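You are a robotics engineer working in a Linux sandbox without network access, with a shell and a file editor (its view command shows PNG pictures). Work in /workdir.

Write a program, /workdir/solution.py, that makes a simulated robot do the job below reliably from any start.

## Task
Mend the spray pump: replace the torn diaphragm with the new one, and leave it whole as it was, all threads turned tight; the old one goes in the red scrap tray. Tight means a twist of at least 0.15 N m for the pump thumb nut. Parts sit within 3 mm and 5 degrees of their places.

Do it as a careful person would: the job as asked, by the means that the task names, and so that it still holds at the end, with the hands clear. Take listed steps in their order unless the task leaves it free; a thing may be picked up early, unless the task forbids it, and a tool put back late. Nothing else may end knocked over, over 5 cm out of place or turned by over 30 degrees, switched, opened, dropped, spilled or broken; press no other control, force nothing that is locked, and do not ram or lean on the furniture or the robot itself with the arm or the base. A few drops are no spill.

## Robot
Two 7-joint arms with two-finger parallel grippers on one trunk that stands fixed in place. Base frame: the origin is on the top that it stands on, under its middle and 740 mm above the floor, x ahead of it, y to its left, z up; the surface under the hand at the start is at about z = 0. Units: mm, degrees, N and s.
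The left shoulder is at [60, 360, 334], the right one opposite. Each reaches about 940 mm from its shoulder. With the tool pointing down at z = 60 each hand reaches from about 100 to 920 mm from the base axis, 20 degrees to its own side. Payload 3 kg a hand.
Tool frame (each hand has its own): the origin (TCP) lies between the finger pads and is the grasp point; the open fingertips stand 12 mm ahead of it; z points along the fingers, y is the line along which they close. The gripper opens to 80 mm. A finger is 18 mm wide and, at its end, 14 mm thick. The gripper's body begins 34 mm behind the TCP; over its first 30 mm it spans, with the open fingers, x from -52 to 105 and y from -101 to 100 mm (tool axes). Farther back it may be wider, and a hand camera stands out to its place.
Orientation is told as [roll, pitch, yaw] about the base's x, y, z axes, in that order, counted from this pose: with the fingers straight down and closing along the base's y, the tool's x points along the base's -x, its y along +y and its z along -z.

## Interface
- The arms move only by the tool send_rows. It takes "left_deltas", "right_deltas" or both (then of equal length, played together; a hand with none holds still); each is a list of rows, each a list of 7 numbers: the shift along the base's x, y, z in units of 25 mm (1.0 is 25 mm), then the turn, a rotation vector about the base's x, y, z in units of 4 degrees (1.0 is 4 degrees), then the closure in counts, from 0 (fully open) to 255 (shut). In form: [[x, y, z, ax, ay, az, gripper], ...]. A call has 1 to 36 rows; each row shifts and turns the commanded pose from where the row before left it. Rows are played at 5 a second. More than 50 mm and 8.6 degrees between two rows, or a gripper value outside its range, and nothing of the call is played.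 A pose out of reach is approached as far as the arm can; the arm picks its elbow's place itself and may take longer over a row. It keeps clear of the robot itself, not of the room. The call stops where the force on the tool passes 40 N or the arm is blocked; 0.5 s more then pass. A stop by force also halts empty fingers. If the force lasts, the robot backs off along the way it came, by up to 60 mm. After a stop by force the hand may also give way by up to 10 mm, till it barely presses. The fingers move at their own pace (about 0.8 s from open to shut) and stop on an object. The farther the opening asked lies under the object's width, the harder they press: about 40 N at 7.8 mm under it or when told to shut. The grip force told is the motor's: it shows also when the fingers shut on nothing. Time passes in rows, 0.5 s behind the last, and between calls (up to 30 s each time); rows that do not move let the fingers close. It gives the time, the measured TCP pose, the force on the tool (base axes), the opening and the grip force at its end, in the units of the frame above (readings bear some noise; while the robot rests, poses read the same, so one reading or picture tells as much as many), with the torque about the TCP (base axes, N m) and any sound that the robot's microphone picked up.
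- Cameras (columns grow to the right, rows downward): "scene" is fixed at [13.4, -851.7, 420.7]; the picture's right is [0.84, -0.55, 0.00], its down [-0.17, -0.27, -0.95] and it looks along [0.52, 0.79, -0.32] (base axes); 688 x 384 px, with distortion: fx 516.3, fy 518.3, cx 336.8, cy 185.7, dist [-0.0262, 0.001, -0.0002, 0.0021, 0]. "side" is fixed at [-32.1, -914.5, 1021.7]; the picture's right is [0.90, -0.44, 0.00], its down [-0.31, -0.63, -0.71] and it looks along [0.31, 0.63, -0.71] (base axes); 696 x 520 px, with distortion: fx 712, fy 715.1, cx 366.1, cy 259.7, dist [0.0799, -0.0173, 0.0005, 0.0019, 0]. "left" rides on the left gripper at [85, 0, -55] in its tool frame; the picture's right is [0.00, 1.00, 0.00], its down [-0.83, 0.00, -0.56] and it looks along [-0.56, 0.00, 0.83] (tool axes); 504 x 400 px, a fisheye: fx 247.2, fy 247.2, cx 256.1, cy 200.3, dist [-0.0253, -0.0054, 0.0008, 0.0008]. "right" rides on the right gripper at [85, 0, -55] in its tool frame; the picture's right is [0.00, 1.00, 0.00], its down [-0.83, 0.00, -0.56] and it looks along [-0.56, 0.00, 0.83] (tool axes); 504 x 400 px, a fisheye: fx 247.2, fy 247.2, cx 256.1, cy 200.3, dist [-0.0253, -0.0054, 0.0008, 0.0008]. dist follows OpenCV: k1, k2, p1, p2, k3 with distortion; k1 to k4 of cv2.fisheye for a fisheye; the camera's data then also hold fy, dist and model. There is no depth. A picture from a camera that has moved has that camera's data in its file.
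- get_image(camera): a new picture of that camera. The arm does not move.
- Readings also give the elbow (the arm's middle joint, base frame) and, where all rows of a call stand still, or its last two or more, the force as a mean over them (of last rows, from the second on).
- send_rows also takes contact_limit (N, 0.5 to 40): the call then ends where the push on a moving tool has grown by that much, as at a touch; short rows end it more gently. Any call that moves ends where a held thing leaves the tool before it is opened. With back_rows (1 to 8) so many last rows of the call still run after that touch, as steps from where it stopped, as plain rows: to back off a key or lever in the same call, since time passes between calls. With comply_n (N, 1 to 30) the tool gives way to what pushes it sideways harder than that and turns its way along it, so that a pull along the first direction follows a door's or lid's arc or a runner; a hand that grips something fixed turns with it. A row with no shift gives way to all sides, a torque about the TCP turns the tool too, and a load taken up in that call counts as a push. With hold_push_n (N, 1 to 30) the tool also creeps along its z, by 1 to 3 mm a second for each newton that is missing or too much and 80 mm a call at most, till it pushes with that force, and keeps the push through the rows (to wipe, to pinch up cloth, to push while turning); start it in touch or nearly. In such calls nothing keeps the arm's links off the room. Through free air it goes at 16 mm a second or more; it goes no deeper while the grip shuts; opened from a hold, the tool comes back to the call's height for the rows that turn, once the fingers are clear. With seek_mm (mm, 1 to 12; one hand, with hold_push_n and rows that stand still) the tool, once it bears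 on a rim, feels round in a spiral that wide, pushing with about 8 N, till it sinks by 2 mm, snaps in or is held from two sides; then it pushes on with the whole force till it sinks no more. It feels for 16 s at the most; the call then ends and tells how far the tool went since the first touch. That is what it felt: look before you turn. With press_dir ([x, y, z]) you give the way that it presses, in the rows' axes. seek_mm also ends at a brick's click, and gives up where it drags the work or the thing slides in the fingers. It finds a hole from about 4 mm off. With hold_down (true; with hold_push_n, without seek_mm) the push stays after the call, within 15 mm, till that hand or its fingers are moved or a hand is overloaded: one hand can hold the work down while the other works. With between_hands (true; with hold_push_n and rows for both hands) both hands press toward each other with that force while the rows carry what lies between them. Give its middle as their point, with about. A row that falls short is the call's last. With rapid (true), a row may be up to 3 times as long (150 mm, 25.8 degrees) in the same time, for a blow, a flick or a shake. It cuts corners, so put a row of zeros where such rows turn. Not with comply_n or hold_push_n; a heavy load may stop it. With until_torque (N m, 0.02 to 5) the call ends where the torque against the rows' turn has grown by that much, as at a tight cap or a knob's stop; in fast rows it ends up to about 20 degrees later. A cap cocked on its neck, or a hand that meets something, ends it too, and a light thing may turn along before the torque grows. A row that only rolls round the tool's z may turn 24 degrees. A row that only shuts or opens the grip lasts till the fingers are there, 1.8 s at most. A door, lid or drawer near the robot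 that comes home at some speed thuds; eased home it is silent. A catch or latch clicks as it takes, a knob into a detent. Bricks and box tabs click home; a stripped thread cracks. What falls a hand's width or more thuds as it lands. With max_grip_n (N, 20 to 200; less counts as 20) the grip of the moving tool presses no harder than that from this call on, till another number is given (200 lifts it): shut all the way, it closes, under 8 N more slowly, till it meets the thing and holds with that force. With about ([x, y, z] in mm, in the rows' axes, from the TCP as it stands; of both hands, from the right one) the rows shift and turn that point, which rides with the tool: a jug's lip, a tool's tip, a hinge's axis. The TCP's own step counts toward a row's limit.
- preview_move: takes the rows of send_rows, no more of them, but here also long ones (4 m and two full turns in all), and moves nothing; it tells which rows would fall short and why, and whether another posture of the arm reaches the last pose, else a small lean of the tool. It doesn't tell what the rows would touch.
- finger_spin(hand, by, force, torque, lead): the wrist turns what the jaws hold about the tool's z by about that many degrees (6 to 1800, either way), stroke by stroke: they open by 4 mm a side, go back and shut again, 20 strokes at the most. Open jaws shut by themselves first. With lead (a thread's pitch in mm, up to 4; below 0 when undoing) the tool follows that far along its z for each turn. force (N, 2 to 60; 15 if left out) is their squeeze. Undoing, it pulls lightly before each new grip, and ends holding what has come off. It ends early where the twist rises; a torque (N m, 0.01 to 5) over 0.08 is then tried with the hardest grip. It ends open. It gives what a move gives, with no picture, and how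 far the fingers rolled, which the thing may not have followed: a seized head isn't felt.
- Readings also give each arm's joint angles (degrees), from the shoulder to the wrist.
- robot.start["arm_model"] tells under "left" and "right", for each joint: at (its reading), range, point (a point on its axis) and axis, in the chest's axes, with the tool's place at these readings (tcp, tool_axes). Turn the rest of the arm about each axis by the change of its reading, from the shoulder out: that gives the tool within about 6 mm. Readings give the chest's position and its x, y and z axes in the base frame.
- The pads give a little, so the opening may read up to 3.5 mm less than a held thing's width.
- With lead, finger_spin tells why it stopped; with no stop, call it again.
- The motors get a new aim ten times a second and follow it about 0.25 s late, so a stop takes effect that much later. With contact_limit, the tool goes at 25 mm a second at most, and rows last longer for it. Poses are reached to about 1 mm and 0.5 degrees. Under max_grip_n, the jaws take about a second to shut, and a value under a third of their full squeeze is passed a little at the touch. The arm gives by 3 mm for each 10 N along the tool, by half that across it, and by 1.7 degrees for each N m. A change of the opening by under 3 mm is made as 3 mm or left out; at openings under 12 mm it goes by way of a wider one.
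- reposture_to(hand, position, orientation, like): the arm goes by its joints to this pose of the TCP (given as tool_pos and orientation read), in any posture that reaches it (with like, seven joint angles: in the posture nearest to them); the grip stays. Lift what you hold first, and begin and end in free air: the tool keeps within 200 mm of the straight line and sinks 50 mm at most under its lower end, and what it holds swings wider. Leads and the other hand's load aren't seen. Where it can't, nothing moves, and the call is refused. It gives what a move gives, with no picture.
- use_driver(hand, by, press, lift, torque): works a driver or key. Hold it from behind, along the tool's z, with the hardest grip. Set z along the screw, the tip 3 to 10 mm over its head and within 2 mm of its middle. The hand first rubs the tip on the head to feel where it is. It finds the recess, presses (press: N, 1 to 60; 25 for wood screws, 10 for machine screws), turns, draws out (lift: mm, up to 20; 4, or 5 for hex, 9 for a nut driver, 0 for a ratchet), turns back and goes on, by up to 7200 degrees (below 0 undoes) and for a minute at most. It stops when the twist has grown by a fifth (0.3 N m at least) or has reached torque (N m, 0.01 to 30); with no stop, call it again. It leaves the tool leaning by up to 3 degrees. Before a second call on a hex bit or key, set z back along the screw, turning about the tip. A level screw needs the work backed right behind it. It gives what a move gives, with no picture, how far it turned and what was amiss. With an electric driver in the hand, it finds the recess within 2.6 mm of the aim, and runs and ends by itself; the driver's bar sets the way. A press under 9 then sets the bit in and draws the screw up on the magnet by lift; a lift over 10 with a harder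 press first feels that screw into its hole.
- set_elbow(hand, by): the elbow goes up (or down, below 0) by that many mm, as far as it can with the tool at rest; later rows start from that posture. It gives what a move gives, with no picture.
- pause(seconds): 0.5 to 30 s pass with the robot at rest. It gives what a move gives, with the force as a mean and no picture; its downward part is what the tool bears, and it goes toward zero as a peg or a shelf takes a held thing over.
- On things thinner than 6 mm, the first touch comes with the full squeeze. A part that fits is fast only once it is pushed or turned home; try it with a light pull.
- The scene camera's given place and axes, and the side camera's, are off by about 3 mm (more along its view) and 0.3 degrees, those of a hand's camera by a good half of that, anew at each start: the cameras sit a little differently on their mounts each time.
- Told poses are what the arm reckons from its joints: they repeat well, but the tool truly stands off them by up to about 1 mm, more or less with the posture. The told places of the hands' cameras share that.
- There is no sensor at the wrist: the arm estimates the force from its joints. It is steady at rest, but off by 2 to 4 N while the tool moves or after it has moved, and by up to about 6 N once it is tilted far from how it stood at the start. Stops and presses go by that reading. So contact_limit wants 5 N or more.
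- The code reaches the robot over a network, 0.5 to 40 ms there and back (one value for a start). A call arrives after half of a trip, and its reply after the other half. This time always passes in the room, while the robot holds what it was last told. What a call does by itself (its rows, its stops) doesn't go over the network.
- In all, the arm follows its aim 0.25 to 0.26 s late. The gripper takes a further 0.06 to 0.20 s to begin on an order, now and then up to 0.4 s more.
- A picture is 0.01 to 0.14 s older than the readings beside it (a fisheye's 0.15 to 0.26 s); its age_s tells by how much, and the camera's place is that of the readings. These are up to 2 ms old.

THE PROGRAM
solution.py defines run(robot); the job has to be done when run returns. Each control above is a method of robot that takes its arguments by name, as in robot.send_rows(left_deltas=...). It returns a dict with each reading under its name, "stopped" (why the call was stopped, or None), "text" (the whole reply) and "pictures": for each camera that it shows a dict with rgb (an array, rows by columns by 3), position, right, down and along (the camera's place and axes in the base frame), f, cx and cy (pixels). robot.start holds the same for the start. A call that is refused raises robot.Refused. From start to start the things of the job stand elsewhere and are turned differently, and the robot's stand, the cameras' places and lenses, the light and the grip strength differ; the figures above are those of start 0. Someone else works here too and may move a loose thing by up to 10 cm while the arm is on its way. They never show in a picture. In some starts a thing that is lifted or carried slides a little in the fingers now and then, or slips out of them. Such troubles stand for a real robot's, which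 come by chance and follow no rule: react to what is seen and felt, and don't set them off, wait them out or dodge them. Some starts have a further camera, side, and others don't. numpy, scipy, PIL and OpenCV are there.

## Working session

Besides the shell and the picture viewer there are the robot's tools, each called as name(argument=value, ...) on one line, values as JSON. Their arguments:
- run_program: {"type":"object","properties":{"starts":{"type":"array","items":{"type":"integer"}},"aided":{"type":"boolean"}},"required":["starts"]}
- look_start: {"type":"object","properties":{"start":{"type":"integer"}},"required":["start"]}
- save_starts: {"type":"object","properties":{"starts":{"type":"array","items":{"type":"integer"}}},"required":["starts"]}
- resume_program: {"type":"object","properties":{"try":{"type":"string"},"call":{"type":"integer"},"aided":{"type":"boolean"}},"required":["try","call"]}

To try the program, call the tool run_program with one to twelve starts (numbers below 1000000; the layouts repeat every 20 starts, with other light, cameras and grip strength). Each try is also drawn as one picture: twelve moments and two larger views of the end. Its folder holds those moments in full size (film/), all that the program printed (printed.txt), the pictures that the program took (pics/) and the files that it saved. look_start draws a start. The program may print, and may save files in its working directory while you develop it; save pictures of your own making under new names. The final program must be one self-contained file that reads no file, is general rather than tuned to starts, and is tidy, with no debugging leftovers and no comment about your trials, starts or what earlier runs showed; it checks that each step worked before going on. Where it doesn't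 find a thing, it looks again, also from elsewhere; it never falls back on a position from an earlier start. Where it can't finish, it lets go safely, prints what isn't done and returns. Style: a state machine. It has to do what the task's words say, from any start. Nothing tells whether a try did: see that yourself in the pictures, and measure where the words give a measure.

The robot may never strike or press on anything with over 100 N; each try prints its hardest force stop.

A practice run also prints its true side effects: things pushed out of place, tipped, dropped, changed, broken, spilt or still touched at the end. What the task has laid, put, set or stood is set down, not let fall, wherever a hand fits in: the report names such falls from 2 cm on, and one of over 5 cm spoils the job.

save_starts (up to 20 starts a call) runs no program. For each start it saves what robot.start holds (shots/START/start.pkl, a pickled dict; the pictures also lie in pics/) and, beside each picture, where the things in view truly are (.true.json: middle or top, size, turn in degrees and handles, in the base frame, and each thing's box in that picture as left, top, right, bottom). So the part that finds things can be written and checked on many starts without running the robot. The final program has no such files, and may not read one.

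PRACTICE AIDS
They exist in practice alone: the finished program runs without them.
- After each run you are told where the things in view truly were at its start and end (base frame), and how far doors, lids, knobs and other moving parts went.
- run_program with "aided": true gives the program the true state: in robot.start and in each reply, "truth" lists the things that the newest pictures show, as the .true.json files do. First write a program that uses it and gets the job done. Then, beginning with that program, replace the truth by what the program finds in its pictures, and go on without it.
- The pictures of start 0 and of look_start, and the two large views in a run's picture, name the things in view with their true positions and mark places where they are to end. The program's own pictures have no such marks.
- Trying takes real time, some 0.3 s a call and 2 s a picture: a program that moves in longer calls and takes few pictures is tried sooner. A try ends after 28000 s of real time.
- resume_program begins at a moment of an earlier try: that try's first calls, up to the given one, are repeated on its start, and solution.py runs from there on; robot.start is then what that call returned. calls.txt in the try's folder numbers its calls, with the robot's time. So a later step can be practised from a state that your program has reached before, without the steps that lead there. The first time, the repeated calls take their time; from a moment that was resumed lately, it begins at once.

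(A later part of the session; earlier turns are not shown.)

```bash
cd /workdir/src; cat c_vision.py
```

```text
# ---------------------------------------------------------------------------- seeing

EVIDENCE = dict(red=(2, 0.5), orange=(4, 0.5), green=(4, 0.5), brown=(2, 0.5), blue=(2, 0.5), slate=(1.5, 0.5),
                black=(0.8, 0.4), white=(0.8, 0.35), paper=(2, 0.5), metal=(0, 0), hole=(0, 0))


def ramp(values, low, high):
    return np.clip((values - low) / (high - low), 0, 1)


class View:
    """One picture of a hand camera. The camera's mount (its pose on the tool) and its colour balance are
    taken from the picture unless they are given."""

    def __init__(self, picture, tool, opening, balance=None, mount=None):
        self.lens = picture
        self.tool, self.fingers = tool, fingers(round(opening))
        if mount is None:
            axes = Rotation.from_matrix(np.c_[picture["right"], picture["down"], picture["along"]]).as_matrix()
            mount = inverse(tool) @ pose(picture["position"], axes)
        self.mount = mount
        self.height, self.width = picture["rgb"].shape[:2]
        raw = picture["rgb"].astype(np.float32)
        if balance is None:
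            ratios = np.median((raw / (raw[..., 1:2] + 0.01))[self.open_field & (raw[..., 1] > 40)], 0)
            balance = 1 / ratios
        self.balance = balance
        self.rgb = raw * balance.astype(np.float32)

    @property
    def camera(self):
        return self.tool @ self.mount

    @property
    def eye(self):
        return self.camera[:3, 3]

    def pixels(self, local):
        """Where points given in the camera's axes appear."""
        lens, k = self.lens, self.lens["dist"]
        across = np.hypot(local[..., 0], local[..., 1]) + 1e-9
        angle = np.arctan2(across, local[..., 2])
        square = np.minimum(angle * angle, 2.5)
        scale = angle * (1 + square * (k[0] + square * (k[1] + square * (k[2] + square * k[3])))) / across
        return np.stack([lens["cx"] + lens["f"] * scale * local[..., 0],
                         lens["cy"] + lens["fy"] * scale * local[..., 1]], -1)

    def project(self, points):
        return self.pixels(apply(inverse(self.camera), points))

    def rays(self, pixels):
        """The directions, in the base frame, in which these pixels look."""
        lens, k = self.lens, self.lens["dist"]
        flat = (np.asarray(pixels, float) - (lens["cx"], lens["cy"])) / (lens["f"], lens["fy"])
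        bent = angle = np.linalg.norm(flat, axis=-1, keepdims=True)
        for _ in range(5):
            square = angle * angle
            angle = bent / (1 + square * (k[0] + square * (k[1] + square * (k[2] + square * k[3]))))
        return np.concatenate([unit(flat) * np.sin(angle), np.cos(angle)], -1) @ self.camera[:3, :3].T

    def ground(self, pixels, z=0.0):
        """Where these pixels look at the level z."""
        rays = self.rays(pixels)
        return self.eye + rays * (z - self.eye[2]) / np.minimum(rays[..., 2:], -1e-3)

    def outline_mask(self, prisms):
        """The pixels that these prisms cover."""
        rays = 2000 * self.rays(self.grid[1::3, 1::3])
        mask = np.zeros(rays.shape[:2], bool)
        for prism in prisms:
            mask |= prism.blocks(self.eye, rays)
        mask = cv2.resize(mask.astype(np.uint8), (self.width, self.height), interpolation=cv2.INTER_NEAREST)
        return cv2.dilate(mask, np.ones((3, 3))) > 0

    @cached_property
    def grid(self):
        return np.indices((self.width, self.height)).T

    @cached_property
    def field(self):
        """The pixels inside the lens's circle that the gripper's body leaves free."""
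        rays = self.rays(self.grid) @ self.tool[:3, :3]
        inside = np.linalg.norm(self.grid - (self.lens["cx"], self.lens["cy"]), axis=-1) < 0.48 * self.width
        inside[[0, -1]] = inside[:, [0, -1]] = False
        return inside & (rays[..., 2] > -0.37 * rays[..., 0])

    @cached_property
    def open_field(self):
        covered = cv2.dilate(self.outline_mask(self.fingers.at(self.tool)).astype(np.uint8), np.ones((5, 5)))
        return self.field & (covered == 0)

    @cached_property
    def features(self):
        """Red and blue against green, and the brightness against the table's, all as logarithms."""
        logs = np.log(cv2.GaussianBlur(self.rgb, (0, 0), 0.7) + 5)
        red, blue, light = logs[..., 0] - logs[..., 1], logs[..., 2] - logs[..., 1], logs.mean(-1)
        x, y = np.moveaxis(self.grid / (self.width, self.height) - 0.5, -1, 0)
        terms = np.stack([np.ones_like(x), x, y, x * x, x * y, y * y], -1)
        grey = self.open_field & (np.hypot(red, blue) < 0.07) & (self.grid % 4 == 0).all(-1)
        samples, weights = light[grey], np.zeros(6)
        weights[0] = np.median(samples) if len(samples) else np.median(light)
        for width in (0.35, 0.25, 0.18, 0.18):
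            near = terms[grey][np.abs(samples - terms[grey] @ weights) < width]
            misfit = samples[np.abs(samples - terms[grey] @ weights) < width] - near @ weights
            weights += np.linalg.solve(near.T @ near + np.eye(6), near.T @ misfit)
        return red, blue, light - (terms @ weights).astype(np.float32)

    @cached_property
    def colours(self):
        """For each colour of the things, how well every pixel matches it, from 0 to 1."""
        red, blue, light = self.features
        strength, hue = np.hypot(red, blue), np.degrees(np.arctan2(blue, red))

        def tint(centre, width, low, high):
            return ramp(np.abs(wrap(hue - centre)), width + 5, width - 5) * ramp(strength, low, high)
        grey = ramp(strength, 0.22, 0.12)
        paper = ramp(strength, 0.25, 0.15) * ramp(cv2.blur(red - blue, (5, 5)) + 0.2 * light, 0.03, 0.11)
        printed = cv2.morphologyEx(paper, cv2.MORPH_CLOSE, np.ones((61, 61), np.uint8))
        half = np.full_like(light, 0.5)
        return dict(red=tint(-2, 26, 0.25, 0.5), orange=tint(-43, 14, 0.4, 0.6), green=tint(-140, 25, 0.2, 0.4),
                    brown=tint(-62, 22, 0.12, 0.22) * ramp(strength, 0.8, 0.6), blue=tint(158, 22, 0.25, 0.4),
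                    slate=tint(155, 35, 0.05, 0.12) * ramp(strength, 0.5, 0.35),
                    black=grey * ramp(light, -0.15, -0.55), white=grey * ramp(light, -0.05, 0.25),
                    paper=np.maximum(paper, 0.6 * printed), metal=half * grey, hole=half)

    def evidence(self, colour, ignored):
        """How much each pixel speaks for (above 0) or against a thing of that colour."""
        weight, doubt = EVIDENCE[colour]
        return (weight * (self.colours[colour] - doubt) * (self.open_field & ~ignored)).astype(np.float32)

    @staticmethod
    def sample(image, pixels):
        flat = pixels.reshape(-1, pixels.shape[-2], 2).astype(np.float32)
        values = cv2.remap(image, flat[..., 0], flat[..., 1], cv2.INTER_LINEAR)
        return values.reshape(pixels.shape[:-1] + image.shape[2:])


def edge_matches(shape, frame, view, reach, blockers=()):
    """Where the picture shows the shape's edges: its points, their normals in the picture, the pixels found,
    and how many points were looked for."""
    rows, colours, is_mark = shape.edges
    sight = apply(inverse(frame), view.eye) - rows[:, 0]
    facing = np.einsum("nkj,nj->nk", rows[:, 2:], unit(sight))
    keep = np.where(is_mark, facing[:, 0] > 0.25, facing[:, 0] * facing[:, 1] < 0)
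    rows, colours, is_mark, sight = rows[keep], colours[keep], is_mark[keep], sight[keep]
    outward = np.where(is_mark[:, None], rows[:, 3], rows[:, 2] + rows[:, 3])
    beside = rows[:, 0] + 0.8 * outward
    keep = ~shape.hides(rows[:, 0], sight)
    keep &= is_mark | ~(shape.hides(beside, sight) | shape.hides(beside, -sight) & (colours == "black"))
    points = apply(frame, rows[:, 0])
    for other, place in (*blockers, (view.fingers, view.tool)):
        local = apply(inverse(place), points)
        keep &= ~other.hides(local, apply(inverse(place), view.eye) - local)
    pixels = view.project(points)
    keep &= view.sample(view.field.astype(np.float32), pixels[None])[0] > 0.99 if len(points) else False
    rows, colours, outward, pixels = rows[keep], colours[keep], outward[keep], pixels[keep]
    if not len(rows):
        return np.zeros((0, 3)), np.zeros((0, 2)), np.zeros((0, 2)), 0
    along = unit(view.project(apply(frame, rows[:, 0] + 0.1 * rows[:, 1])) - pixels)
    normals = np.c_[along[:, 1], -along[:, 0]]
    normals *= np.sign(((view.project(apply(frame, rows[:, 0] + 0.1 * outward)) - pixels) * normals).sum(1))[:, None]

    steps = np.arange(-reach - 2, reach + 2.1, 0.5)
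    lines = pixels[:, None] + steps[:, None] * normals[:, None]
    profile = np.mean([view.sample(view.rgb, lines + side * along[:, None]) for side in (-1, 0, 1)], 0)
    change = profile[:, 6:-2] - profile[:, 2:-6]
    slope = np.linalg.norm(profile[:, 5:-3] - profile[:, 3:-5] + change / 2, axis=-1)
    likely = np.ones_like(slope)
    for colour in set(colours):
        own = colours == colour
        if colour in ("black", "hole"):
            likely[own] = np.where(change[own].sum(-1) > 0, 1, 0.3)
        elif colour == "white":
            likely[own] = np.where(change[own].sum(-1) < 0, 1, 0.5)
        elif colour != "metal":
            match = view.sample(view.colours[colour], lines[own])
            likely[own] = np.clip(match[:, :-8] - match[:, 8:], 0.02, 1)
    steps = steps[4:-4]
    peak = np.zeros_like(slope, bool)
    peak[:, 1:-1] = (slope[:, 1:-1] > slope[:, :-2]) & (slope[:, 1:-1] >= slope[:, 2:])
    merit = peak * np.sqrt(slope) * likely * np.exp(-0.5 * (steps / (0.7 * reach)) ** 2)
    best, each = merit.argmax(1).clip(1, len(steps) - 2), np.arange(len(rows))
    before, at, after = (slope[each, best + k] for k in (-1, 0, 1))
    offsets = steps[best] + 0.25 * (before - after) / np.minimum(before - 2 * at + after, -1e-6)
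    found = (merit[each, best] > 0) & (at * likely[each, best] > 8)
    return rows[found, 0], normals[found], (pixels + offsets[:, None] * normals)[found], len(rows)


class Matcher:
    """Rates poses of a shape by the colours that some views show there; known things are left out."""

    def __init__(self, shape, views, known=()):
        self.shape, self.views = shape, views
        self.points, colours, self.shown = shape.skin
        self.colours, self.layer = np.unique(colours, return_inverse=True)
        self.ignored = [view.outline_mask([prism for other, frame in known for prism in other.at(frame)])
                        for view in views]
        self.atlases = [np.vstack([view.evidence(colour, ignored) for colour in self.colours])
                        for view, ignored in zip(views, self.ignored)]

    def scores(self, frames, atlases=None):
        total = np.zeros(len(frames))
        for view, atlas in zip(self.views, atlases or self.atlases):
            for first in range(0, len(frames), 400):
                local = (inverse(view.camera) @ frames[first:first + 400]).astype(np.float32)
                points = self.points.astype(np.float32) @ local[:, :3, :3].transpose(0, 2, 1) + local[:, None, :3, 3]
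                eyes = -np.einsum("mji,mj->mi", local[:, :3, :3], local[:, :3, 3]) - self.shape.middle
                areas = self.shown[(eyes @ SIGHTS.T).argmax(1)] / np.maximum((points * points).sum(-1), 1600)
                pixels = np.clip(view.pixels(points), 0, (view.width - 1, view.height - 1))
                pixels[..., 1] += self.layer * view.height
                total[first:first + 400] += (view.sample(atlas, pixels) * areas).sum(1) * view.lens["f"] ** 2
        return total

    def quality(self, frame):
        """The pose's score as a share of the best that it could have."""
        ideal = [np.vstack([(view.open_field & ~ignored) * np.float32(EVIDENCE[colour][0] * (1 - EVIDENCE[colour][1]))
                            for colour in self.colours]) for view, ignored in zip(self.views, self.ignored)]
        return self.scores(frame[None])[0] / max(self.scores(frame[None], ideal)[0], 40)

    def seeds(self, colours, heights):
        """Points at these heights behind the larger patches of these colours."""
        found = []
        for view, ignored in zip(self.views, self.ignored):
            patches = (sum(view.colours[colour] for colour in colours) > 0.5) & view.open_field & ~ignored
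            _, _, stats, centres = cv2.connectedComponentsWithStats(patches.astype(np.uint8))
            for k in 1 + np.argsort(-stats[1:, cv2.CC_STAT_AREA])[:12]:
                if stats[k, cv2.CC_STAT_AREA] >= 8:
                    found += [view.ground(centres[k], z) for z in heights]
        found = np.array(found).reshape(-1, 3)
        return found[np.linalg.norm(found[:, :2], axis=1) < 1000]

    def climb(self, frames, spread, axes=np.eye(3), rivals=6, rounds=10):
        """Improve the best of these poses by ever smaller random changes along the given axes."""
        random = np.random.default_rng(0)
        scores, leaders = self.scores(frames), []
        for k in np.argsort(-scores):
            if all(np.abs(apply(frames[k] - frames[j], self.shape.corners)).max() > 0.6 * self.shape.radius
                   for j in leaders):
                leaders.append(k)
            if len(leaders) == rivals:
                break
        best, middle = frames[leaders], np.r_[self.shape.middle, 1]
        for k in range(rounds):
            trials = np.repeat(best, 40, 0)
            six = random.normal(size=(len(trials), 6)) * spread * 0.12 ** (k / rounds)
            six[::40] = 0
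            centres = (trials @ middle)[:, :3] + six[:, :3] @ axes.T
            trials[:, :3, :3] = turn(six[:, 3:] @ axes.T) @ trials[:, :3, :3]
            trials[:, :3, 3] = centres - trials[:, :3, :3] @ middle[:3]
            lowest = (trials[:, 2, :3] @ self.shape.corners.T).min(1) + trials[:, 2, 3]
            trials[:, 2, 3] -= np.minimum(lowest, 0)
            scores = self.scores(trials).reshape(-1, 40)
            best = trials[np.arange(len(best)) * 40 + scores.argmax(1)]
        return best[np.argsort(-scores.max(1))]


def fit_edges(shape, frame, views, spread, axes=None, blockers=(), mount_spread=None):
    """Lay the shape's edges on those in the views. The pose may change by about spread, along and about the
    given axes; with mount_spread the views' mount is fitted too. Gives the pose and the share of edge points
    that agree with it."""
    axes = frame if axes is None else axes
    spread = np.r_[spread, [] if mount_spread is None else mount_spread]
    change, agreeing, mount = np.zeros(len(spread)), 0.0, views[0].mount

    def place(values):
        if mount_spread is not None:
            for view in views:
                view.mount = nudged(mount, values[6:])
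        return nudged(axes, values[:6]) @ inverse(axes) @ frame

    for reach in (6, 4, 3, 2.5, 2.5):
        matches = [edge_matches(shape, place(change), view, reach, blockers) for view in views]
        if sum(len(match[0]) for match in matches) < 10:
            return frame, 0.0

        def misses(values):
            placed = place(values)
            return np.concatenate([((view.project(apply(placed, points)) - pixels) * normals).sum(1)
                                   for view, (points, normals, pixels, _) in zip(views, matches)])
        start = misses(change)
        slopes = np.array([misses(change + step) - start for step in np.eye(len(change)) * 1e-3]).T * 1e3
        step = np.zeros(len(change))
        for _ in range(5):
            weights = 0.5 / (1 + ((start + slopes @ step) / (0.25 * reach)) ** 2)
            step = np.linalg.solve(slopes.T @ (slopes * weights[:, None]) + np.diag(spread ** -2.0),
                                   -slopes.T @ (weights * start) - change / spread ** 2)
        change = change + step
        agreeing = (np.abs(misses(change)) < 1).sum() / sum(match[3] for match in matches)
    return place(change), agreeing


LEVEL = np.array([8, 8, 0.5, 0.3, 0.3, 10])
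SLIGHT = np.array([1.5, 1.5, 1.5, 3, 3, 3])
SEATED = np.array([2, 2, 3, 3, 3, 3.0])
ANYHOW = np.array([8, 8, 8, 15, 15, 15.0])
GRIPPED = np.array([4, 0.7, 4, 2, 8, 4])
MOUNT = np.array([3, 3, 4, 0.3, 0.3, 0.3])


def best_fit(shape, frames, views, spread, axes=None, blockers=()):
    """The best edge fit from these poses; the first stands unless another is clearly better."""
    fits = [fit_edges(shape, frame, views, spread, axes, blockers) for frame in frames]
    if not fits:
        return None, 0.0
    return fits[np.argmax([agreeing + 0.03 * (k == 0) for k, (_, agreeing) in enumerate(fits)])]


def find_level(matcher, colours, blockers=(), z=0.0, frames=None):
    """Where the matcher's shape stands upright at the level z, and how well its edges agree there."""
    shape = matcher.shape
    if frames is None:
        frames = [level(*seed[:2], z, yaw) for seed in matcher.seeds(colours, [z + shape.middle[2]])
                  for yaw in range(0, 360, 15)]
    if not len(frames):
        return None, 0.0
    step = 0.2 * shape.radius
    rivals = matcher.climb(np.array(frames), np.array([step, step, 0, 0, 0, 10]))
    rivals = [frame for frame in rivals if matcher.quality(frame) > 0.15][:4]
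    return best_fit(shape, rivals, matcher.views, LEVEL, blockers=blockers)


def find_anyhow(matcher, colours, blockers, may_rest):
    """Where the matcher's shape lies in whatever way, and how well its edges agree there."""
    shape, views = matcher.shape, matcher.views
    seeds = matcher.seeds(colours, np.arange(5, 90, 8))
    if not len(seeds):
        return None, 0.0
    support = np.zeros(len(seeds))
    for view, ignored in zip(views, matcher.ignored):
        size = max(3, round(0.5 * shape.radius * view.lens["f"] / view.eye[2]))
        patch = cv2.blur(np.max([view.evidence(colour, ignored) for colour in colours], 0), (size, size))
        support += view.sample(patch, view.project(seeds)[None])[0]
    centres = []
    for seed in seeds[np.argsort(-support + 0.002 * seeds[:, 2])]:
        if len(centres) < 8 and all(np.linalg.norm(seed - other) > 0.35 * shape.radius for other in centres):
            centres.append(seed)
    ups = np.vstack([UP, (0.01, 0, -1), directions(40)])
    turns = [turn(swing(UP, up)) @ turn(UP * yaw) for up in ups for yaw in range(0, 360, 30)]
    frames = np.array([pose(centre - rotation @ shape.middle, rotation) for centre in centres for rotation in turns])
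    spread = np.r_[np.full(3, 0.17 * shape.radius), 14, 14, 14]
    rivals = matcher.climb(frames, spread, rivals=14, rounds=16)
    flipped = [nudged(frame, np.r_[0, 0, 0, 180 * axis], shape.middle) for frame in rivals[:5] for axis in np.eye(3)]
    rivals = matcher.climb(np.array([*rivals, *flipped]), spread / 2, rivals=20)
    fits = [fit_edges(shape, fit_edges(shape, frame, views, ANYHOW, blockers=blockers)[0], views, ANYHOW,
                      blockers=blockers) for frame in rivals[:8]]
    fits = [(frame, agreeing) for frame, agreeing in fits if may_rest(frame) and matcher.quality(frame) > 0.1]
    if not fits:
        return None, 0.0
    scores = matcher.scores(np.array([frame for frame, _ in fits]))
    return fits[np.argmax(scores / scores.max() + [agreeing for _, agreeing in fits])]
```

```bash
cd /workdir/src; cat d_hand.py
```

```text
# ---------------------------------------------------------------------------- moving

GRIP_FORCE, SOFT_GRIP_FORCE = 40, 20
UPPER_ARM, FOREARM = 327, 393
OUT_OF_REACH = "out of reach"


class Setback(Exception):
    """A step did not work out."""


class Snag(Setback):
    """A setback that the other arm, coming from elsewhere, may be spared."""


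def halted(why):
    return (Snag if why == OUT_OF_REACH else Setback)("the arm stopped: " + why)


def tool_pose(place, yaw, lean=(0, 0, 0)):
    """The tool pointing down, turned by yaw and then leaned by a rotation vector."""
    return pose(place, turn(lean) @ turn(UP * yaw) @ DOWN)


def backed(tool, distance):
    return shifted(tool, -distance * tool[:3, 2])


class Hand:
    """One arm. Its aim is held as seven numbers: place, lean and a yaw that runs on as the wrist does."""

    def __init__(self, robot, name):
        self.robot, self.name, self.side = robot, name, 1 if name == "left" else -1
        self.shoulder = self.mirrored((60.0, 360.0, 334.0))
        self.reading, self.closure = robot.start, 0.0
        self.balance = self.mount = None
        self.calibrated = False
        self.aim_at_reading()

    @property
    def measured(self):
        rotation = Rotation.from_euler("xyz", self.reading[self.name + "_orientation"], degrees=True).as_matrix()
        return pose(self.reading[self.name + "_tool_pos"], rotation @ DOWN)

    @property
    def opening(self):
        return self.reading[self.name + "_opening"]

    @property
    def joints(self):
        return self.reading[self.name + "_joint angles"]

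    @property
    def roll(self):
        """The yaw that the wrist's last joint stands off the middle of its range."""
        return self.side * (self.joints[6] + 45)

    @property
    def contorted(self):
        return max(abs(self.joints[0]) - 20, abs(self.joints[2]), abs(self.joints[4])) >= 100

    @property
    def tool(self):
        return self.frame(self.aim)

    @staticmethod
    def frame(numbers):
        return tool_pose(numbers[:3], numbers[6], numbers[3:6])

    def mirrored(self, vector):
        """A vector given for the left arm, as it is for this one."""
        return np.multiply(vector, (1, self.side, 1))

    def easy_yaw(self, place):
        """The yaw that leaves the wrist in the middle of its range there."""
        return heading(np.asarray(place)[:2] - self.shoulder[:2]) - 45 * self.side

    def numbers(self, tool, roll=0.0):
        lean = swing(UP, -tool[:3, 2])
        near = self.easy_yaw(tool[:3, 3]) + roll
        return np.r_[tool[:3, 3], lean, near + wrap(heading(turn(-lean) @ -tool[:3, 0]) - near)]

    def twist(self, tool):
        """How far this pose takes the wrist from the middle of its range."""
        return abs(self.numbers(tool)[6] - self.easy_yaw(tool[:3, 3]))

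    def knuckle(self, tool):
        """About where the wrist's middle is at this pose."""
        inward = unit((self.shoulder - tool[:3, 3] + 207 * tool[:3, 2]) * (1, 1, 0))
        return tool[:3, 3] - 207 * tool[:3, 2] + 88 * turn(swing(UP, -tool[:3, 2])) @ inward

    def may_reach(self, tool, spare=0.0):
        span = np.linalg.norm(self.knuckle(tool) - self.shoulder)
        return 210 + spare < span < 712 - spare and self.twist(tool) < 135 - spare / 2

    def crowding(self, tool):
        """How far the wrist comes into the room that the robot keeps free round its trunk and its other arm."""
        wrist = np.array([backed(tool, 207)[:2, 3], self.knuckle(tool)[:2]])
        return sum(max(0, radius - np.linalg.norm(wrist - centre, axis=1).min())
                   for centre, radius in (((0, 0), 170), (self.shoulder[:2] * (1, -1), 215)))

    def may_overturn(self, tool):
        """Whether the tool leans and points nearly along the forearm, where the wrist is apt to turn over."""
        reach = self.knuckle(tool) - self.shoulder
        span = np.linalg.norm(reach)
        forearm = np.arcsin(reach[2] / span) - np.arccos(min(1, (span ** 2 + FOREARM ** 2 - UPPER_ARM ** 2)
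                                                             / (2 * FOREARM * span)))
        pitch = np.arctan2(tool[2, 2], tool[:3, 2] @ unit(reach * (1, 1, 0)))
        return angle_between(tool[:3, 2], -UP) > 10 and np.degrees(forearm - pitch) < 30

    def aim_at_reading(self):
        self.aim = self.numbers(self.measured, self.roll)
        self.samples = 1

    def rows(self, start, end, count):
        rows, before = [], start
        for k in range(1, count + 1):
            after = start + (end - start) * k / count
            after[:3] = start[:3] + np.round(after[:3] - start[:3], 1)
            spin = Rotation.from_matrix(self.frame(after)[:3, :3] @ self.frame(before)[:3, :3].T)
            rows.append([*map(float, (after - before)[:3] / 25), *map(float, spin.as_rotvec(degrees=True) / 4),
                         self.closure])
            before = after
        return rows

    def reaches(self, tools):
        """Whether the robot itself finds the way through these poses in reach."""
        points = [self.aim, *map(self.numbers, tools)]
        rows = [row for start, end in zip(points, points[1:])
                for row in self.rows(start, end, 1 + int(np.linalg.norm((end - start)[3:]) / 60))]
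        try:
            return "fall short" not in self.robot.preview_move(**{self.name + "_deltas": rows})["text"]
        except self.robot.Refused:
            return False

    def send(self, rows, **limits):
        self.reading = self.robot.send_rows(**{self.name + "_deltas": rows}, **limits)
        return self.reading["stopped"] or (OUT_OF_REACH if OUT_OF_REACH in self.reading["text"] else None)

    def try_move(self, tool, step=30.0, **limits):
        """Go straight to a pose. Gives why the arm stopped short of it, or None."""
        end = self.numbers(tool)
        change = end - self.aim
        way, lean = np.linalg.norm(change[:3]), np.linalg.norm(change[3:6])
        if way < 0.05 and lean + abs(change[6]) < 0.02:
            return None
        only_rolls = way < 1 and lean < 0.01 and np.linalg.norm(end[3:6]) < 0.5
        count = int(np.ceil(max(way / step, (lean + abs(change[6])) / (23.5 if only_rolls else 8))))
        rows = self.rows(self.aim, end, count)
        for first in range(0, count, 36):
            stopped = self.send(rows[first:first + 36], **limits)
            if stopped:
                if "as much as was asked" in stopped and lean + abs(change[6]) < 0.02:
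                    along = change[:3] / way
                    self.aim[:3] += along * (along @ (self.measured[:3, 3] - self.aim[:3]))
                else:
                    self.aim_at_reading()
                return stopped
        self.aim = np.r_[self.aim[:3] + np.round(change[:3], 1), end[3:]]
        if way > 5 and not limits:
            self.correct_aim()
        return None

    def correct_aim(self):
        """Rows are relative, so the aim held here drifts from the robot's own: draw it toward the readings."""
        error = self.numbers(self.measured) - self.aim
        error[6] = wrap(error[6])
        astray = np.linalg.norm(error[:3]) > 2 or np.linalg.norm(error[3:]) > 1.2
        self.samples = 1 if astray else min(self.samples + 1, 10)
        self.aim += error / self.samples

    def move(self, tool, step=30.0, **limits):
        stopped = self.try_move(tool, step, **limits)
        if stopped:
            raise halted(stopped)

    def plumb(self, place):
        return tool_pose(place, self.easy_yaw(place))

    def swing_to(self, place):
        """Go through free air to the usual posture over a place. Gives whether the robot found a way."""
        bearing = heading(np.subtract(place, self.shoulder))
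        try:
            self.reading = self.robot.reposture_to(
                hand=self.name, position=list(map(float, place)), orientation=[0, 0, float(self.easy_yaw(place))],
                like=[-self.side * float(bearing), 0, 0, 130, 0, 50, -45])
        except self.robot.Refused:
            return False
        self.aim_at_reading()
        return not self.reading["stopped"]

    def cruise(self, place):
        """Go to a place, given as for the left arm, high over everything."""
        if not self.swing_to(self.mirrored(place)):
            self.move(self.plumb(self.mirrored(place)))

    def unwind(self):
        """If the arm has turned over, work the hand up into free air and bring the arm back to its usual posture."""
        for _ in range(6):
            if not self.contorted:
                return
            outward = unit((self.aim[:3] - self.shoulder) * (1, 1, 0))
            for change in (np.r_[UP * 30 * (self.aim[2] < 250), 0, 0, 0, -0.6 * self.roll], np.r_[outward * 10, 0, 0, 0, 0],
                           np.r_[UP * 10, np.cross(outward, UP) * 12 - 0.3 * self.aim[3:6], 0]):
                self.send(self.rows(self.aim, self.aim + change, 4 + int(abs(change[6]) / 8)))
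                self.aim_at_reading()
            if self.aim[2] > 145:
                self.swing_to(np.r_[self.aim[:2], max(self.aim[2], 300)])

    def jaws(self, opening, force=GRIP_FORCE):
        self.closure = float(np.clip((80 - opening) / 80 * 255, 0, 255))
        if self.send([[0.0] * 6 + [self.closure]], max_grip_n=force):
            self.aim_at_reading()

    def look(self):
        """A view from the hand's camera. The camera lags, so the arm has to come to rest first."""
        self.reading = self.robot.pause(seconds=0.5)
        picture = self.robot.get_image(camera=self.name)["pictures"][self.name]
        view = View(picture, self.measured, self.opening, self.balance, self.mount)
        self.balance, self.mount = view.balance, view.mount
        return view

    def spin(self, **how):
        """Turn what is between the jaws with the wrist. Gives how far it rolled, and why it stopped."""
        self.reading = self.robot.finger_spin(hand=self.name, **how)
        self.aim_at_reading()
        self.closure = float(np.clip((80 - self.opening) / 80 * 255, 0, 255))
        rolled = re.search(r"fingers rolled: *-?([\d.]+)", self.reading["text"])
        return float(rolled[1]) if rolled else 0.0, self.reading["stopped"] or ""
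```

```bash
cd /workdir/src; cat e_bench.py
```

```text
# ---------------------------------------------------------------------------- what lies where

Grip = namedtuple("Grip", "tool width usual")
PAD_SPOTS = [(0, 3), (0, 6), (0, 8.5), (0, 11), (4, 9), (6, 11)]  # where a pad may bear: toward its low corner, and ahead


class Part:
    """A loose part. Its place is "pump", "table", "tray", "hand", "astray" (lying anyhow) or "lost".

    hold is the TCP of its usual grip and the width there. pinches are other ways to take it: a point,
    the closing axis (None for any across a round body) and the width. It looks the same after a turn by period.
    """

    def __init__(self, name, shape, colours, seat, period, hold, pinches, place="pump"):
        self.name, self.shape, self.colours, self.seat, self.period = name, shape, colours, seat, period
        self.hold, self.width = hold
        self.pinches, self.place = pinches, place
        self.pose = None
        self.strokes = 0
        self.proofs = 0
        self.snags = 0
        self.sought = False

    @property
    def thing(self):
        return self.shape, self.pose

    @property
    def middle(self):
        return apply(self.pose, self.shape.middle)

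    def squashes(self, width):
        """Whether a grip of this width takes a rubber diaphragm edge to edge."""
        return self.shape in (NEW, TORN) and width > 40


def make_parts():
    across, along = (0, 1, 0), (1, 0, 0)
    knob = (0, 0, 16.5), 14.6
    sheet = [((0, 0, 8.5), None, 14.6), *(((x, 0, 1.5), across, 54) for x in (0, -22, 22))]
    nuts = [Part(name, NUT, ["red"], level(x, 0, 63), 1, ((0, 0, 24.5), 21), [((0, 0, 22.2), None, 21)])
            for name, x in zip(("inlet thumb nut", "outlet thumb nut"), STUDS)]
    head = Part("pump head", HEAD, ["red", "black"], level(0, 0, 57), 360, ((27, 0, 14.2), 54),
                [((-27, 0, 3), across, 54), ((27, 0, 3), across, 54), ((0, 0, 13), along, 45)])
    valve = Part("valve plate", VALVE, ["orange", "green", "white"], level(0, 0, 45), 360, ((0, 0, 14.5), 54),
                 [*(((x, 0, 6), across, 54) for x in (0, -24, 24)), *(((0, y, 6), UP, 12) for y in (-19, 19))])
    torn = Part("torn diaphragm", TORN, ["brown"], level(0, 0, 42), 180, knob, sheet)
    new = Part("new diaphragm", NEW, ["blue"], level(0, 0, 42), 180, knob, sheet, "lost")
    return nuts, head, valve, torn, new


def wide(width):
    """The opening for going round something of this width."""
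    return round(width + (12 if width > 40 else 18))


def off_route(points, start, end):
    """How far points lie from the straight way between two others."""
    share = np.clip((points - start) @ unit(end - start).T / max(np.linalg.norm(end - start), 1), 0, 1)
    return np.linalg.norm(points - start - share[..., None] * (end - start), axis=-1)


class Bench:
    """The things on the table as last seen, and the plans that follow from them."""

    def __init__(self, hand):
        self.hand = hand
        self.nuts, self.head, self.valve, self.torn, self.new = make_parts()
        self.parts = [*self.nuts, self.head, self.valve, self.torn, self.new]
        self.pump = self.tray = self.leaflet = None
        self.held = self.grasp = None

    def things(self, without=None):
        fixed = [(BODY, self.pump), (TRAY_WALLS, self.tray), (LEAFLET, self.leaflet)]
        loose = [part.thing for part in self.parts if part is not without and part.place not in ("hand", "lost")]
        return [(shape, frame) for shape, frame in fixed + loose if frame is not None]

    def seat(self, part):
        return self.pump @ part.seat

    def room(self, tool, opening, things):
        """The least room round the hand at this pose."""
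        least = 20.0
        for shape, frame in ((fingers(round(opening)), tool), (PALM, tool), (KNUCKLE, pose(self.hand.knuckle(tool)))):
            least = clearance(shape, frame, things, min(least, shape.lowest(frame) + 2))
            if least < 0:
                break
        return least

    def awkwardness(self, spots):
        """How far these spots lie inside the zones round the robot and the leaflet where a hand has little freedom."""
        total = sum(np.maximum(0, radius - np.linalg.norm(spots - centre, axis=1))
                    for centre, radius in (((0, 0), 290), ((60, 360), 330), ((60, -360), 330)))
        if self.leaflet is not None:
            points = apply(inverse(self.leaflet), np.c_[spots, np.full(len(spots), 20)])
            total += np.maximum(0, 150 - LEAFLET.distance(points))
        return total + np.maximum(0, np.linalg.norm(spots - (60, 360), axis=1) - 660)

    def spare_room(self, tool, things):
        """By how much the hand and its load have more room at this pose than a passage wants."""
        spare = self.room(tool, self.hand.opening, things) - 10
        if self.held:
            shape, carried = self.held.shape, tool @ self.grasp
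            spare = min(spare, clearance(shape, carried, things, 10) - 5, shape.lowest(carried) - 15)
        return spare

    def route(self, goal):
        """Up, across and down to the goal, no higher than it takes to pass over everything."""
        hand, things = self.hand, self.things()
        start, end = hand.aim.copy(), hand.numbers(goal)
        way, angle = np.linalg.norm((end - start)[:2]), np.linalg.norm((end - start)[3:])
        if way < 4 and angle < 5:
            return [goal]
        height = min(start[2], end[2])
        if any(part.place == "lost" for part in self.parts):
            height = max(height, 130)
        for share in np.linspace(0, 1, 2 + int(way / 15 + angle / 12)):
            numbers = start + (end - start) * share
            while height < 400:
                numbers[2] = height
                spare = self.spare_room(hand.frame(numbers), things)
                if spare >= 0:
                    break
                height += max(2, -spare)
        start[2], end[2] = max(start[2], height), max(end[2], height)
        return [hand.frame(start), hand.frame(end), goal]

    def first_workable(self, tools, opening, margin, without=None, above=None):
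        """The first pose that leaves the hand room and that the arm reaches, coming in along the tool or from above."""
        things = [*self.things(without), (STAND, np.eye(4))]

        def approach(tool):
            return backed(tool, 60) if above is None else shifted(tool, UP * above)
        roomy = (tool for tool in tools if self.hand.may_reach(tool)
                 and self.room(tool, opening, things) >= margin and self.room(approach(tool), opening, things) >= margin)
        return next((tool for tool in islice(roomy, 40) if self.hand.reaches([*self.route(approach(tool)), tool])), None)

    def usual_grip(self, part):
        """The grip from straight above that suits the work on the pump, or None."""
        if part.place == "astray":
            return None
        yaw = heading(part.pose[:3, 0])
        if part.period == 360:
            way = 1 if self.hand.twist(self.pump @ pose(rotation=DOWN)) <= 90 else -1
            tools = [tool_pose(apply(part.pose, np.multiply(part.hold, (way, 1, 1))), yaw + 90 - 90 * way)]
        else:
            place = apply(part.pose, part.hold)
            yaws = ([yaw + turned + extra for extra in (0, -25, 25) for turned in (0, 180)] if part.period == 180
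                    else self.hand.easy_yaw(place) + np.array([0, 30, -30, 60, -60, 90, -90, 120, -120]))
            tools = [tool_pose(place, each) for each in yaws]
            tools.sort(key=lambda tool: self.hand.twist(tool) > 100)
        tool = self.first_workable(tools, wide(part.width), 2, part)
        return None if tool is None else Grip(tool, part.width, True)

    def righted(self, grasp, slant):
        """The hand's turn that holds a part upright but for slant, toward the way it hangs in a plumb hand."""
        needed = swing(grasp[:3, 2], -UP)
        return pose(rotation=DOWN @ turn(unit(needed) * max(0, np.linalg.norm(needed) - slant)))

    def set_down(self, part, grasp, opening):
        """The hand's pose that sets a part on the table at the origin as upright as the hand can, and the slant left."""
        for slant in range(0, 185, 5):
            tool = self.righted(grasp, slant)
            middle = apply(tool @ grasp, part.shape.middle)
            tool = shifted(tool, -np.r_[middle[:2], part.shape.lowest(tool @ grasp)])
            if tilt(tool @ pose(rotation=DOWN)) < 80 and PALM.lowest(tool) > 5 and fingers(opening).lowest(tool) > -1:
                break
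        return tool, slant

    def any_grip(self, part):
        """The grip, however slanted, after which the part can be set down most upright; or None."""
        choices = []
        for rank, (point, axis, width) in enumerate(part.pinches):
            centre, own = apply(part.pose, point), part.pose[:3, 2]
            if axis is None:
                flat = unit(np.cross(own, UP + (1e-4, 0, 0)))
                axes = [turn(own * angle) @ flat for angle in range(0, 360, 15)]
            else:
                axes = [way * part.pose[:3, :3] @ axis for way in (1, -1)]
            for closing in axes:
                plumb = unit(closing * closing[2] - UP)
                for pitch in range(-50, 51, 5) if abs(closing[2]) < 0.7 else ():
                    forward = turn(closing * pitch) @ plumb
                    rotation = np.c_[np.cross(closing, forward), closing, forward]
                    for aside, depth in PAD_SPOTS if abs(pitch) > 5 else PAD_SPOTS[:4]:
                        tool = pose(centre - rotation @ (-aside * np.sign(rotation[2, 0]), 0, depth), rotation)
                        if (fingers(wide(width)).lowest(tool) > 0.8 and PALM.lowest(tool) > 5
                                and self.hand.may_reach(tool)):
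                            slant = self.set_down(part, inverse(tool) @ part.pose, wide(width))[1]
                            askew = 90 - abs(90 - angle_between(forward, own))
                            cost = (3 * slant + 0.3 * angle_between(forward, -UP) + 0.3 * askew + 1.5 * (depth + aside) + 3 * rank
                                    + 40 * part.squashes(width) + 30 * self.hand.may_overturn(tool)
                                    + 0.1 * self.hand.twist(tool) + 3 * self.hand.crowding(tool))
                            choices.append((cost, tool, width))
        choices.sort(key=lambda choice: choice[0])
        things, refused = [*self.things(part), (STAND, np.eye(4))], []
        for _, tool, width in choices:
            if len(refused) > 120 or any(np.abs(tool - other)[:3, :3].max() < 0.1 for other in refused):
                continue
            if all(self.room(backed(tool, back), wide(width), things) >= 2
                   and self.room(backed(tool, back), wide(width), [part.thing]) >= 1.5 for back in (0, 10, 30, 60)):
                if self.hand.reaches([*self.route(backed(tool, 60)), tool]):
                    return Grip(tool, width, False)
                refused.append(tool)
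        return None

    def shove(self, part):
        """A straight push with shut fingers that takes a part to a roomier place: its first and last pose."""
        shape, things = part.shape, [*self.things(part), (STAND, np.eye(4))]
        middle, tight = part.middle, min(clearance(shape, part.pose, things), 0) - 1
        shares = np.array([(0, 0, 0), (0.35, 0, 0), (-0.35, 0, 0), (0, 0.35, 0), (0, -0.35, 0)])
        targets = apply(part.pose, shape.middle + shares * (shape.high - shape.low))
        targets[:, 2] = np.maximum(6.5, targets[:, 2] - 4) + FINGERTIP
        choices = {}
        for angle in range(0, 360, 15):
            way = turn(UP * angle)[:, 0]
            for length in range(10, 121, 10):
                room = clearance(shape, shifted(part.pose, way * length), things, 35)
                if room < tight:
                    break
                before, after = self.awkwardness(np.array([middle, middle + way * length])[:, :2])
                if length >= 30 and after < before + 15 + 50 * (part.snags // 3):
                    choice = length - 5 * room + 2 * after, angle, length
                    choices[angle] = min(choices.get(angle, choice), choice)
        leans = [(0, 0, 0), (25, 0, 0), (-25, 0, 0), (0, 25, 0), (0, -25, 0)]
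        for lean, target, (_, angle, length) in product(leans, targets, sorted(choices.values())):
            way, lean = turn(UP * angle)[:, 0], turn(UP * angle) @ lean
            for yaw in range(angle, angle + 360, 90):
                last = tool_pose(target + way * (length - shape.radius), yaw, lean)
                if not self.hand.may_reach(last) or self.hand.crowding(last) > 20 or self.room(last, 0, things) < 1:
                    continue
                behind = (tool_pose(target - way * back, yaw, lean) for back in range(10, 120, 3))
                start = next((tool for tool in behind if self.room(tool, 0, [part.thing]) >= 4
                              and self.room(shifted(tool, UP * 20), 0, [part.thing]) >= 4), None)
                if (start is not None
                        and all(self.room(shifted(start, way * far), 0, things) >= 1 for far in range(0, length + 5, 10))
                        and self.first_workable([start], 0, 1, above=40) is not None):
                    return start, shifted(start, way * (length + 4))
        return None, None

    def sidestep(self):
        """A free pose beside the hand's own, as nearly toward the open table as may be."""
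        hand, things = self.hand, self.things()
        ahead = heading((420, 0) - hand.aim[:2])
        tools = (shifted(hand.tool, 40 * turn(UP * (ahead + extra))[:, 0] + UP * rise)
                 for rise in (30, 0) for extra in (0, 45, -45, 90, -90))
        return next((tool for tool in tools if self.spare_room(tool, things) > -4 and hand.reaches([tool])), None)

    def parking(self, opening, chosen=None):
        """The hand's pose that sets the held part on a free spot near the pump, off the ways of the others;
        near the pose that was chosen before, if any."""
        part, things = self.held, [*self.things(), (STAND, np.eye(4))]
        tool, slant = self.set_down(part, self.grasp, opening)
        home = self.pump[:2, 3]
        spots = np.array(list(product(range(110, 660, 15), range(-450, 451, 15))))
        passage = np.max([self.awkwardness(home + share * (spots - home)) for share in (0, 0.25, 0.5, 0.75)], 0)
        costs = np.linalg.norm(spots - home, axis=1) + 3 * self.awkwardness(spots) + 4 * passage
        ends = [other.pose[:2, 3] for other in self.parts if other.place == "table"]
        for end in ends + [self.tray[:2, 3]] * (self.torn.place != "tray"):
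            costs += 1.5 * np.maximum(0, 90 - off_route(spots, home, end))
        for end in ends:
            costs += 1.5 * np.maximum(0, 90 - np.array([off_route(end, home, spot) for spot in spots]))
        margin = 38 if slant < 20 else 60
        if chosen is not None:
            costs, margin = 3 * np.linalg.norm(spots - (chosen @ self.grasp)[:2, 3], axis=1), margin - 8
        usual = heading(self.pump[:3, 0]) - heading((tool @ self.grasp)[:3, 0])
        turns = {usual + extra: 0.7 * abs(wrap(extra, part.period / 2))
                 + 0.1 * self.hand.twist(level(*home, 0, usual + extra) @ tool) for extra in range(-180, 180, 30)}
        choices = sorted((cost + effort, k, yaw) for k, cost in enumerate(costs) for yaw, effort in turns.items())

        def free(goal, margin):
            return (self.hand.may_reach(goal, 40) and not self.hand.may_overturn(goal) and not self.hand.crowding(goal)
                    and clearance(part.shape, goal @ self.grasp, things, margin) >= margin
                    and all(self.room(each, opening + 10, things) >= 12
                            for each in (shifted(goal, UP * 12), backed(goal, 85))))

        def first_free(margin, stride):
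            goals = (level(*spots[k], 0, yaw) @ tool for _, k, yaw in choices[::stride])
            return self.first_workable((goal for goal in goals if free(goal, margin)), opening, 0, above=25)
        goal = first_free(margin, 1)
        return first_free(20, 23) if goal is None else goal

    def tray_spot(self, opening, chosen=None):
        """The hand's pose that lays the held part in the tray; the hand leans if the tray is too near its shoulder."""
        shape, outward = self.held.shape, unit((self.tray[:3, 3] - self.hand.shoulder) * (1, 1, 0))
        offsets = sorted(((x, y) for x in (0, -18, 18) for y in (0, -14, 14)), key=np.linalg.norm)
        tools = []
        for lean in range(0, 31, 6):
            for x, y in offsets:
                for yaw in (0, 180):
                    laid = self.tray @ level(x, y, 0, yaw)
                    laid[:3, :3] = turn(np.cross(UP, outward) * lean) @ laid[:3, :3]
                    laid[2, 3] += self.tray[2, 3] + TRAY_FLOOR - shape.lowest(laid)
                    tools.append(laid @ inverse(self.grasp))
        if chosen is None:
            tools.sort(key=lambda tool: (angle_between(tool[:3, 2], -UP) > 21, not self.hand.may_reach(tool, 20),
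                                         not self.hand.may_reach(shifted(tool, UP * 75), 20)))
        else:
            tools.sort(key=lambda tool: np.abs(apply(tool - chosen, PALM.corners)).max())
        return self.first_workable(tools, opening, -1, above=35)

    def viewpoints(self, spot, height, count):
        """Up to count poses from which the camera sees a spot from different sides."""
        hand, found = self.hand, []
        outward = spot[:2] - hand.shoulder[:2]
        place = np.r_[hand.shoulder[:2] + unit(outward) * np.clip(np.linalg.norm(outward), 330, 720), height]
        for roll in (0, -110, 110, -55, 55)[:count]:
            yaw = hand.easy_yaw(place) + roll
            tools = (tool_pose(place + hand.mirrored(shift), yaw) for shift in (
                (0, 0, 0), (-50, 0, 20), (60, 30, 0), (0, 70, 0), (-60, 0, 120), (110, 80, 40)))
            found.append(self.first_workable(tools, 80, 15, above=0))
        return sorted((tool for tool in found if tool is not None), key=lambda tool: -hand.numbers(tool)[6])

    def is_seated(self, part, frame):
        """Whether this pose is the part's place on the pump; a nut may stand anywhere up its stud."""
        offset = inverse(self.seat(part)) @ frame
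        high, slack = (9, 12) if part in self.nuts else (2.5, 3.5)
        return (np.linalg.norm(offset[:2, 3]) < 2.5 and -3 < offset[2, 3] < high and tilt(offset) < slack
                and abs(wrap(heading(offset[:3, 0]), part.period / 2)) < 4)

    def in_tray(self, part):
        corners = apply(inverse(self.tray) @ part.pose, part.shape.corners)
        return bool((np.abs(corners[:, :2]) < (83, 58)).all())

    def may_rest(self, part, frame):
        """Whether the part could lie like this: on something, and not inside anything."""
        solid = [(BLOCK, self.pump), (LEAFLET, self.leaflet), (STAND, np.eye(4))]
        height = part.shape.lowest(frame)
        room = clearance(part.shape, frame, [thing for thing in solid if thing[1] is not None])
        borne = (min(height, clearance(part.shape, frame, self.things(part))) < 5
                 or height < 30 and sum(other.place == "lost" for other in self.parts) > 1)
        return min(height, room) > -4 and borne

    def matcher(self, part, views, off_pump=False):
        """A matcher for the part that overlooks known things of its colours, and the pump if told to."""
        known = [(LEAFLET, self.leaflet), (STAND, np.eye(4)), (BLOCK, self.pump if off_pump else None)]
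        if "red" in part.colours:
            known += [(TRAY, self.tray), *(nut.thing for nut in self.nuts if nut is not part and nut.place != "lost")]
        return Matcher(part.shape, views, [thing for thing in known if thing[1] is not None])

    def see_seated(self, part, views):
        """Whether the views show the part on its seat; if so, that is noted."""
        seat = self.seat(part)
        starts = [shifted(seat, UP * z) for z in ((0, 3, 6) if part in self.nuts else (0,))]
        frame, agreeing = best_fit(part.shape, starts, views, SEATED, blockers=self.things(part))
        seated = agreeing > 0.5 and self.is_seated(part, frame) and self.matcher(part, views).quality(frame) > -0.2
        if seated:
            part.pose, part.place = frame if part in self.nuts else seat, "pump"
        return seated

    def see_unmoved(self, part, views):
        """Whether the views show the part about where it was; if so, its pose is brought up to date."""
        flat = level(*part.pose[:2, 3], 0, heading(part.pose[:3, 0]))
        trials = dict(table=[(flat, LEVEL, 0.6), (part.pose, SLIGHT, 0.7)], tray=[(part.pose, LEVEL, 0.4)],
                      astray=[(part.pose, SLIGHT, 0.4)])
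        for start, spread, enough in trials[part.place]:
            frame, agreeing = fit_edges(part.shape, start, views, spread, blockers=self.things(part))
            if agreeing > enough:
                part.pose = frame
                return True
        return False

    def see_level(self, part, views):
        """Whether the views show the part upright on the table; if so, that is noted."""
        frame, agreeing = find_level(self.matcher(part, views, True), part.colours, self.things(part))
        found = agreeing > 0.65 and tilt(frame) < 2.5 and abs(frame[2, 3]) < 3 and self.may_rest(part, frame)
        if found:
            part.pose, part.place = frame, "table"
        return found

    def see_anyhow(self, part, views):
        """Whether the views show the part at all; if so, that is noted."""
        if self.see_seated(part, views):
            return True
        fits = [find_anyhow(self.matcher(part, views, off_pump), part.colours, self.things(part),
                            lambda each: self.may_rest(part, each)) for off_pump in {False, part is self.head}]
        frame, agreeing = max(fits, key=lambda fit: fit[1])
        seen = agreeing > 0.5
        if (not seen or tilt(frame) < 5 and abs(frame[2, 3]) < 3.5) and self.see_level(part, views):
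            return True
        if seen:
            part.pose, part.place = frame, "astray"
        return seen
```

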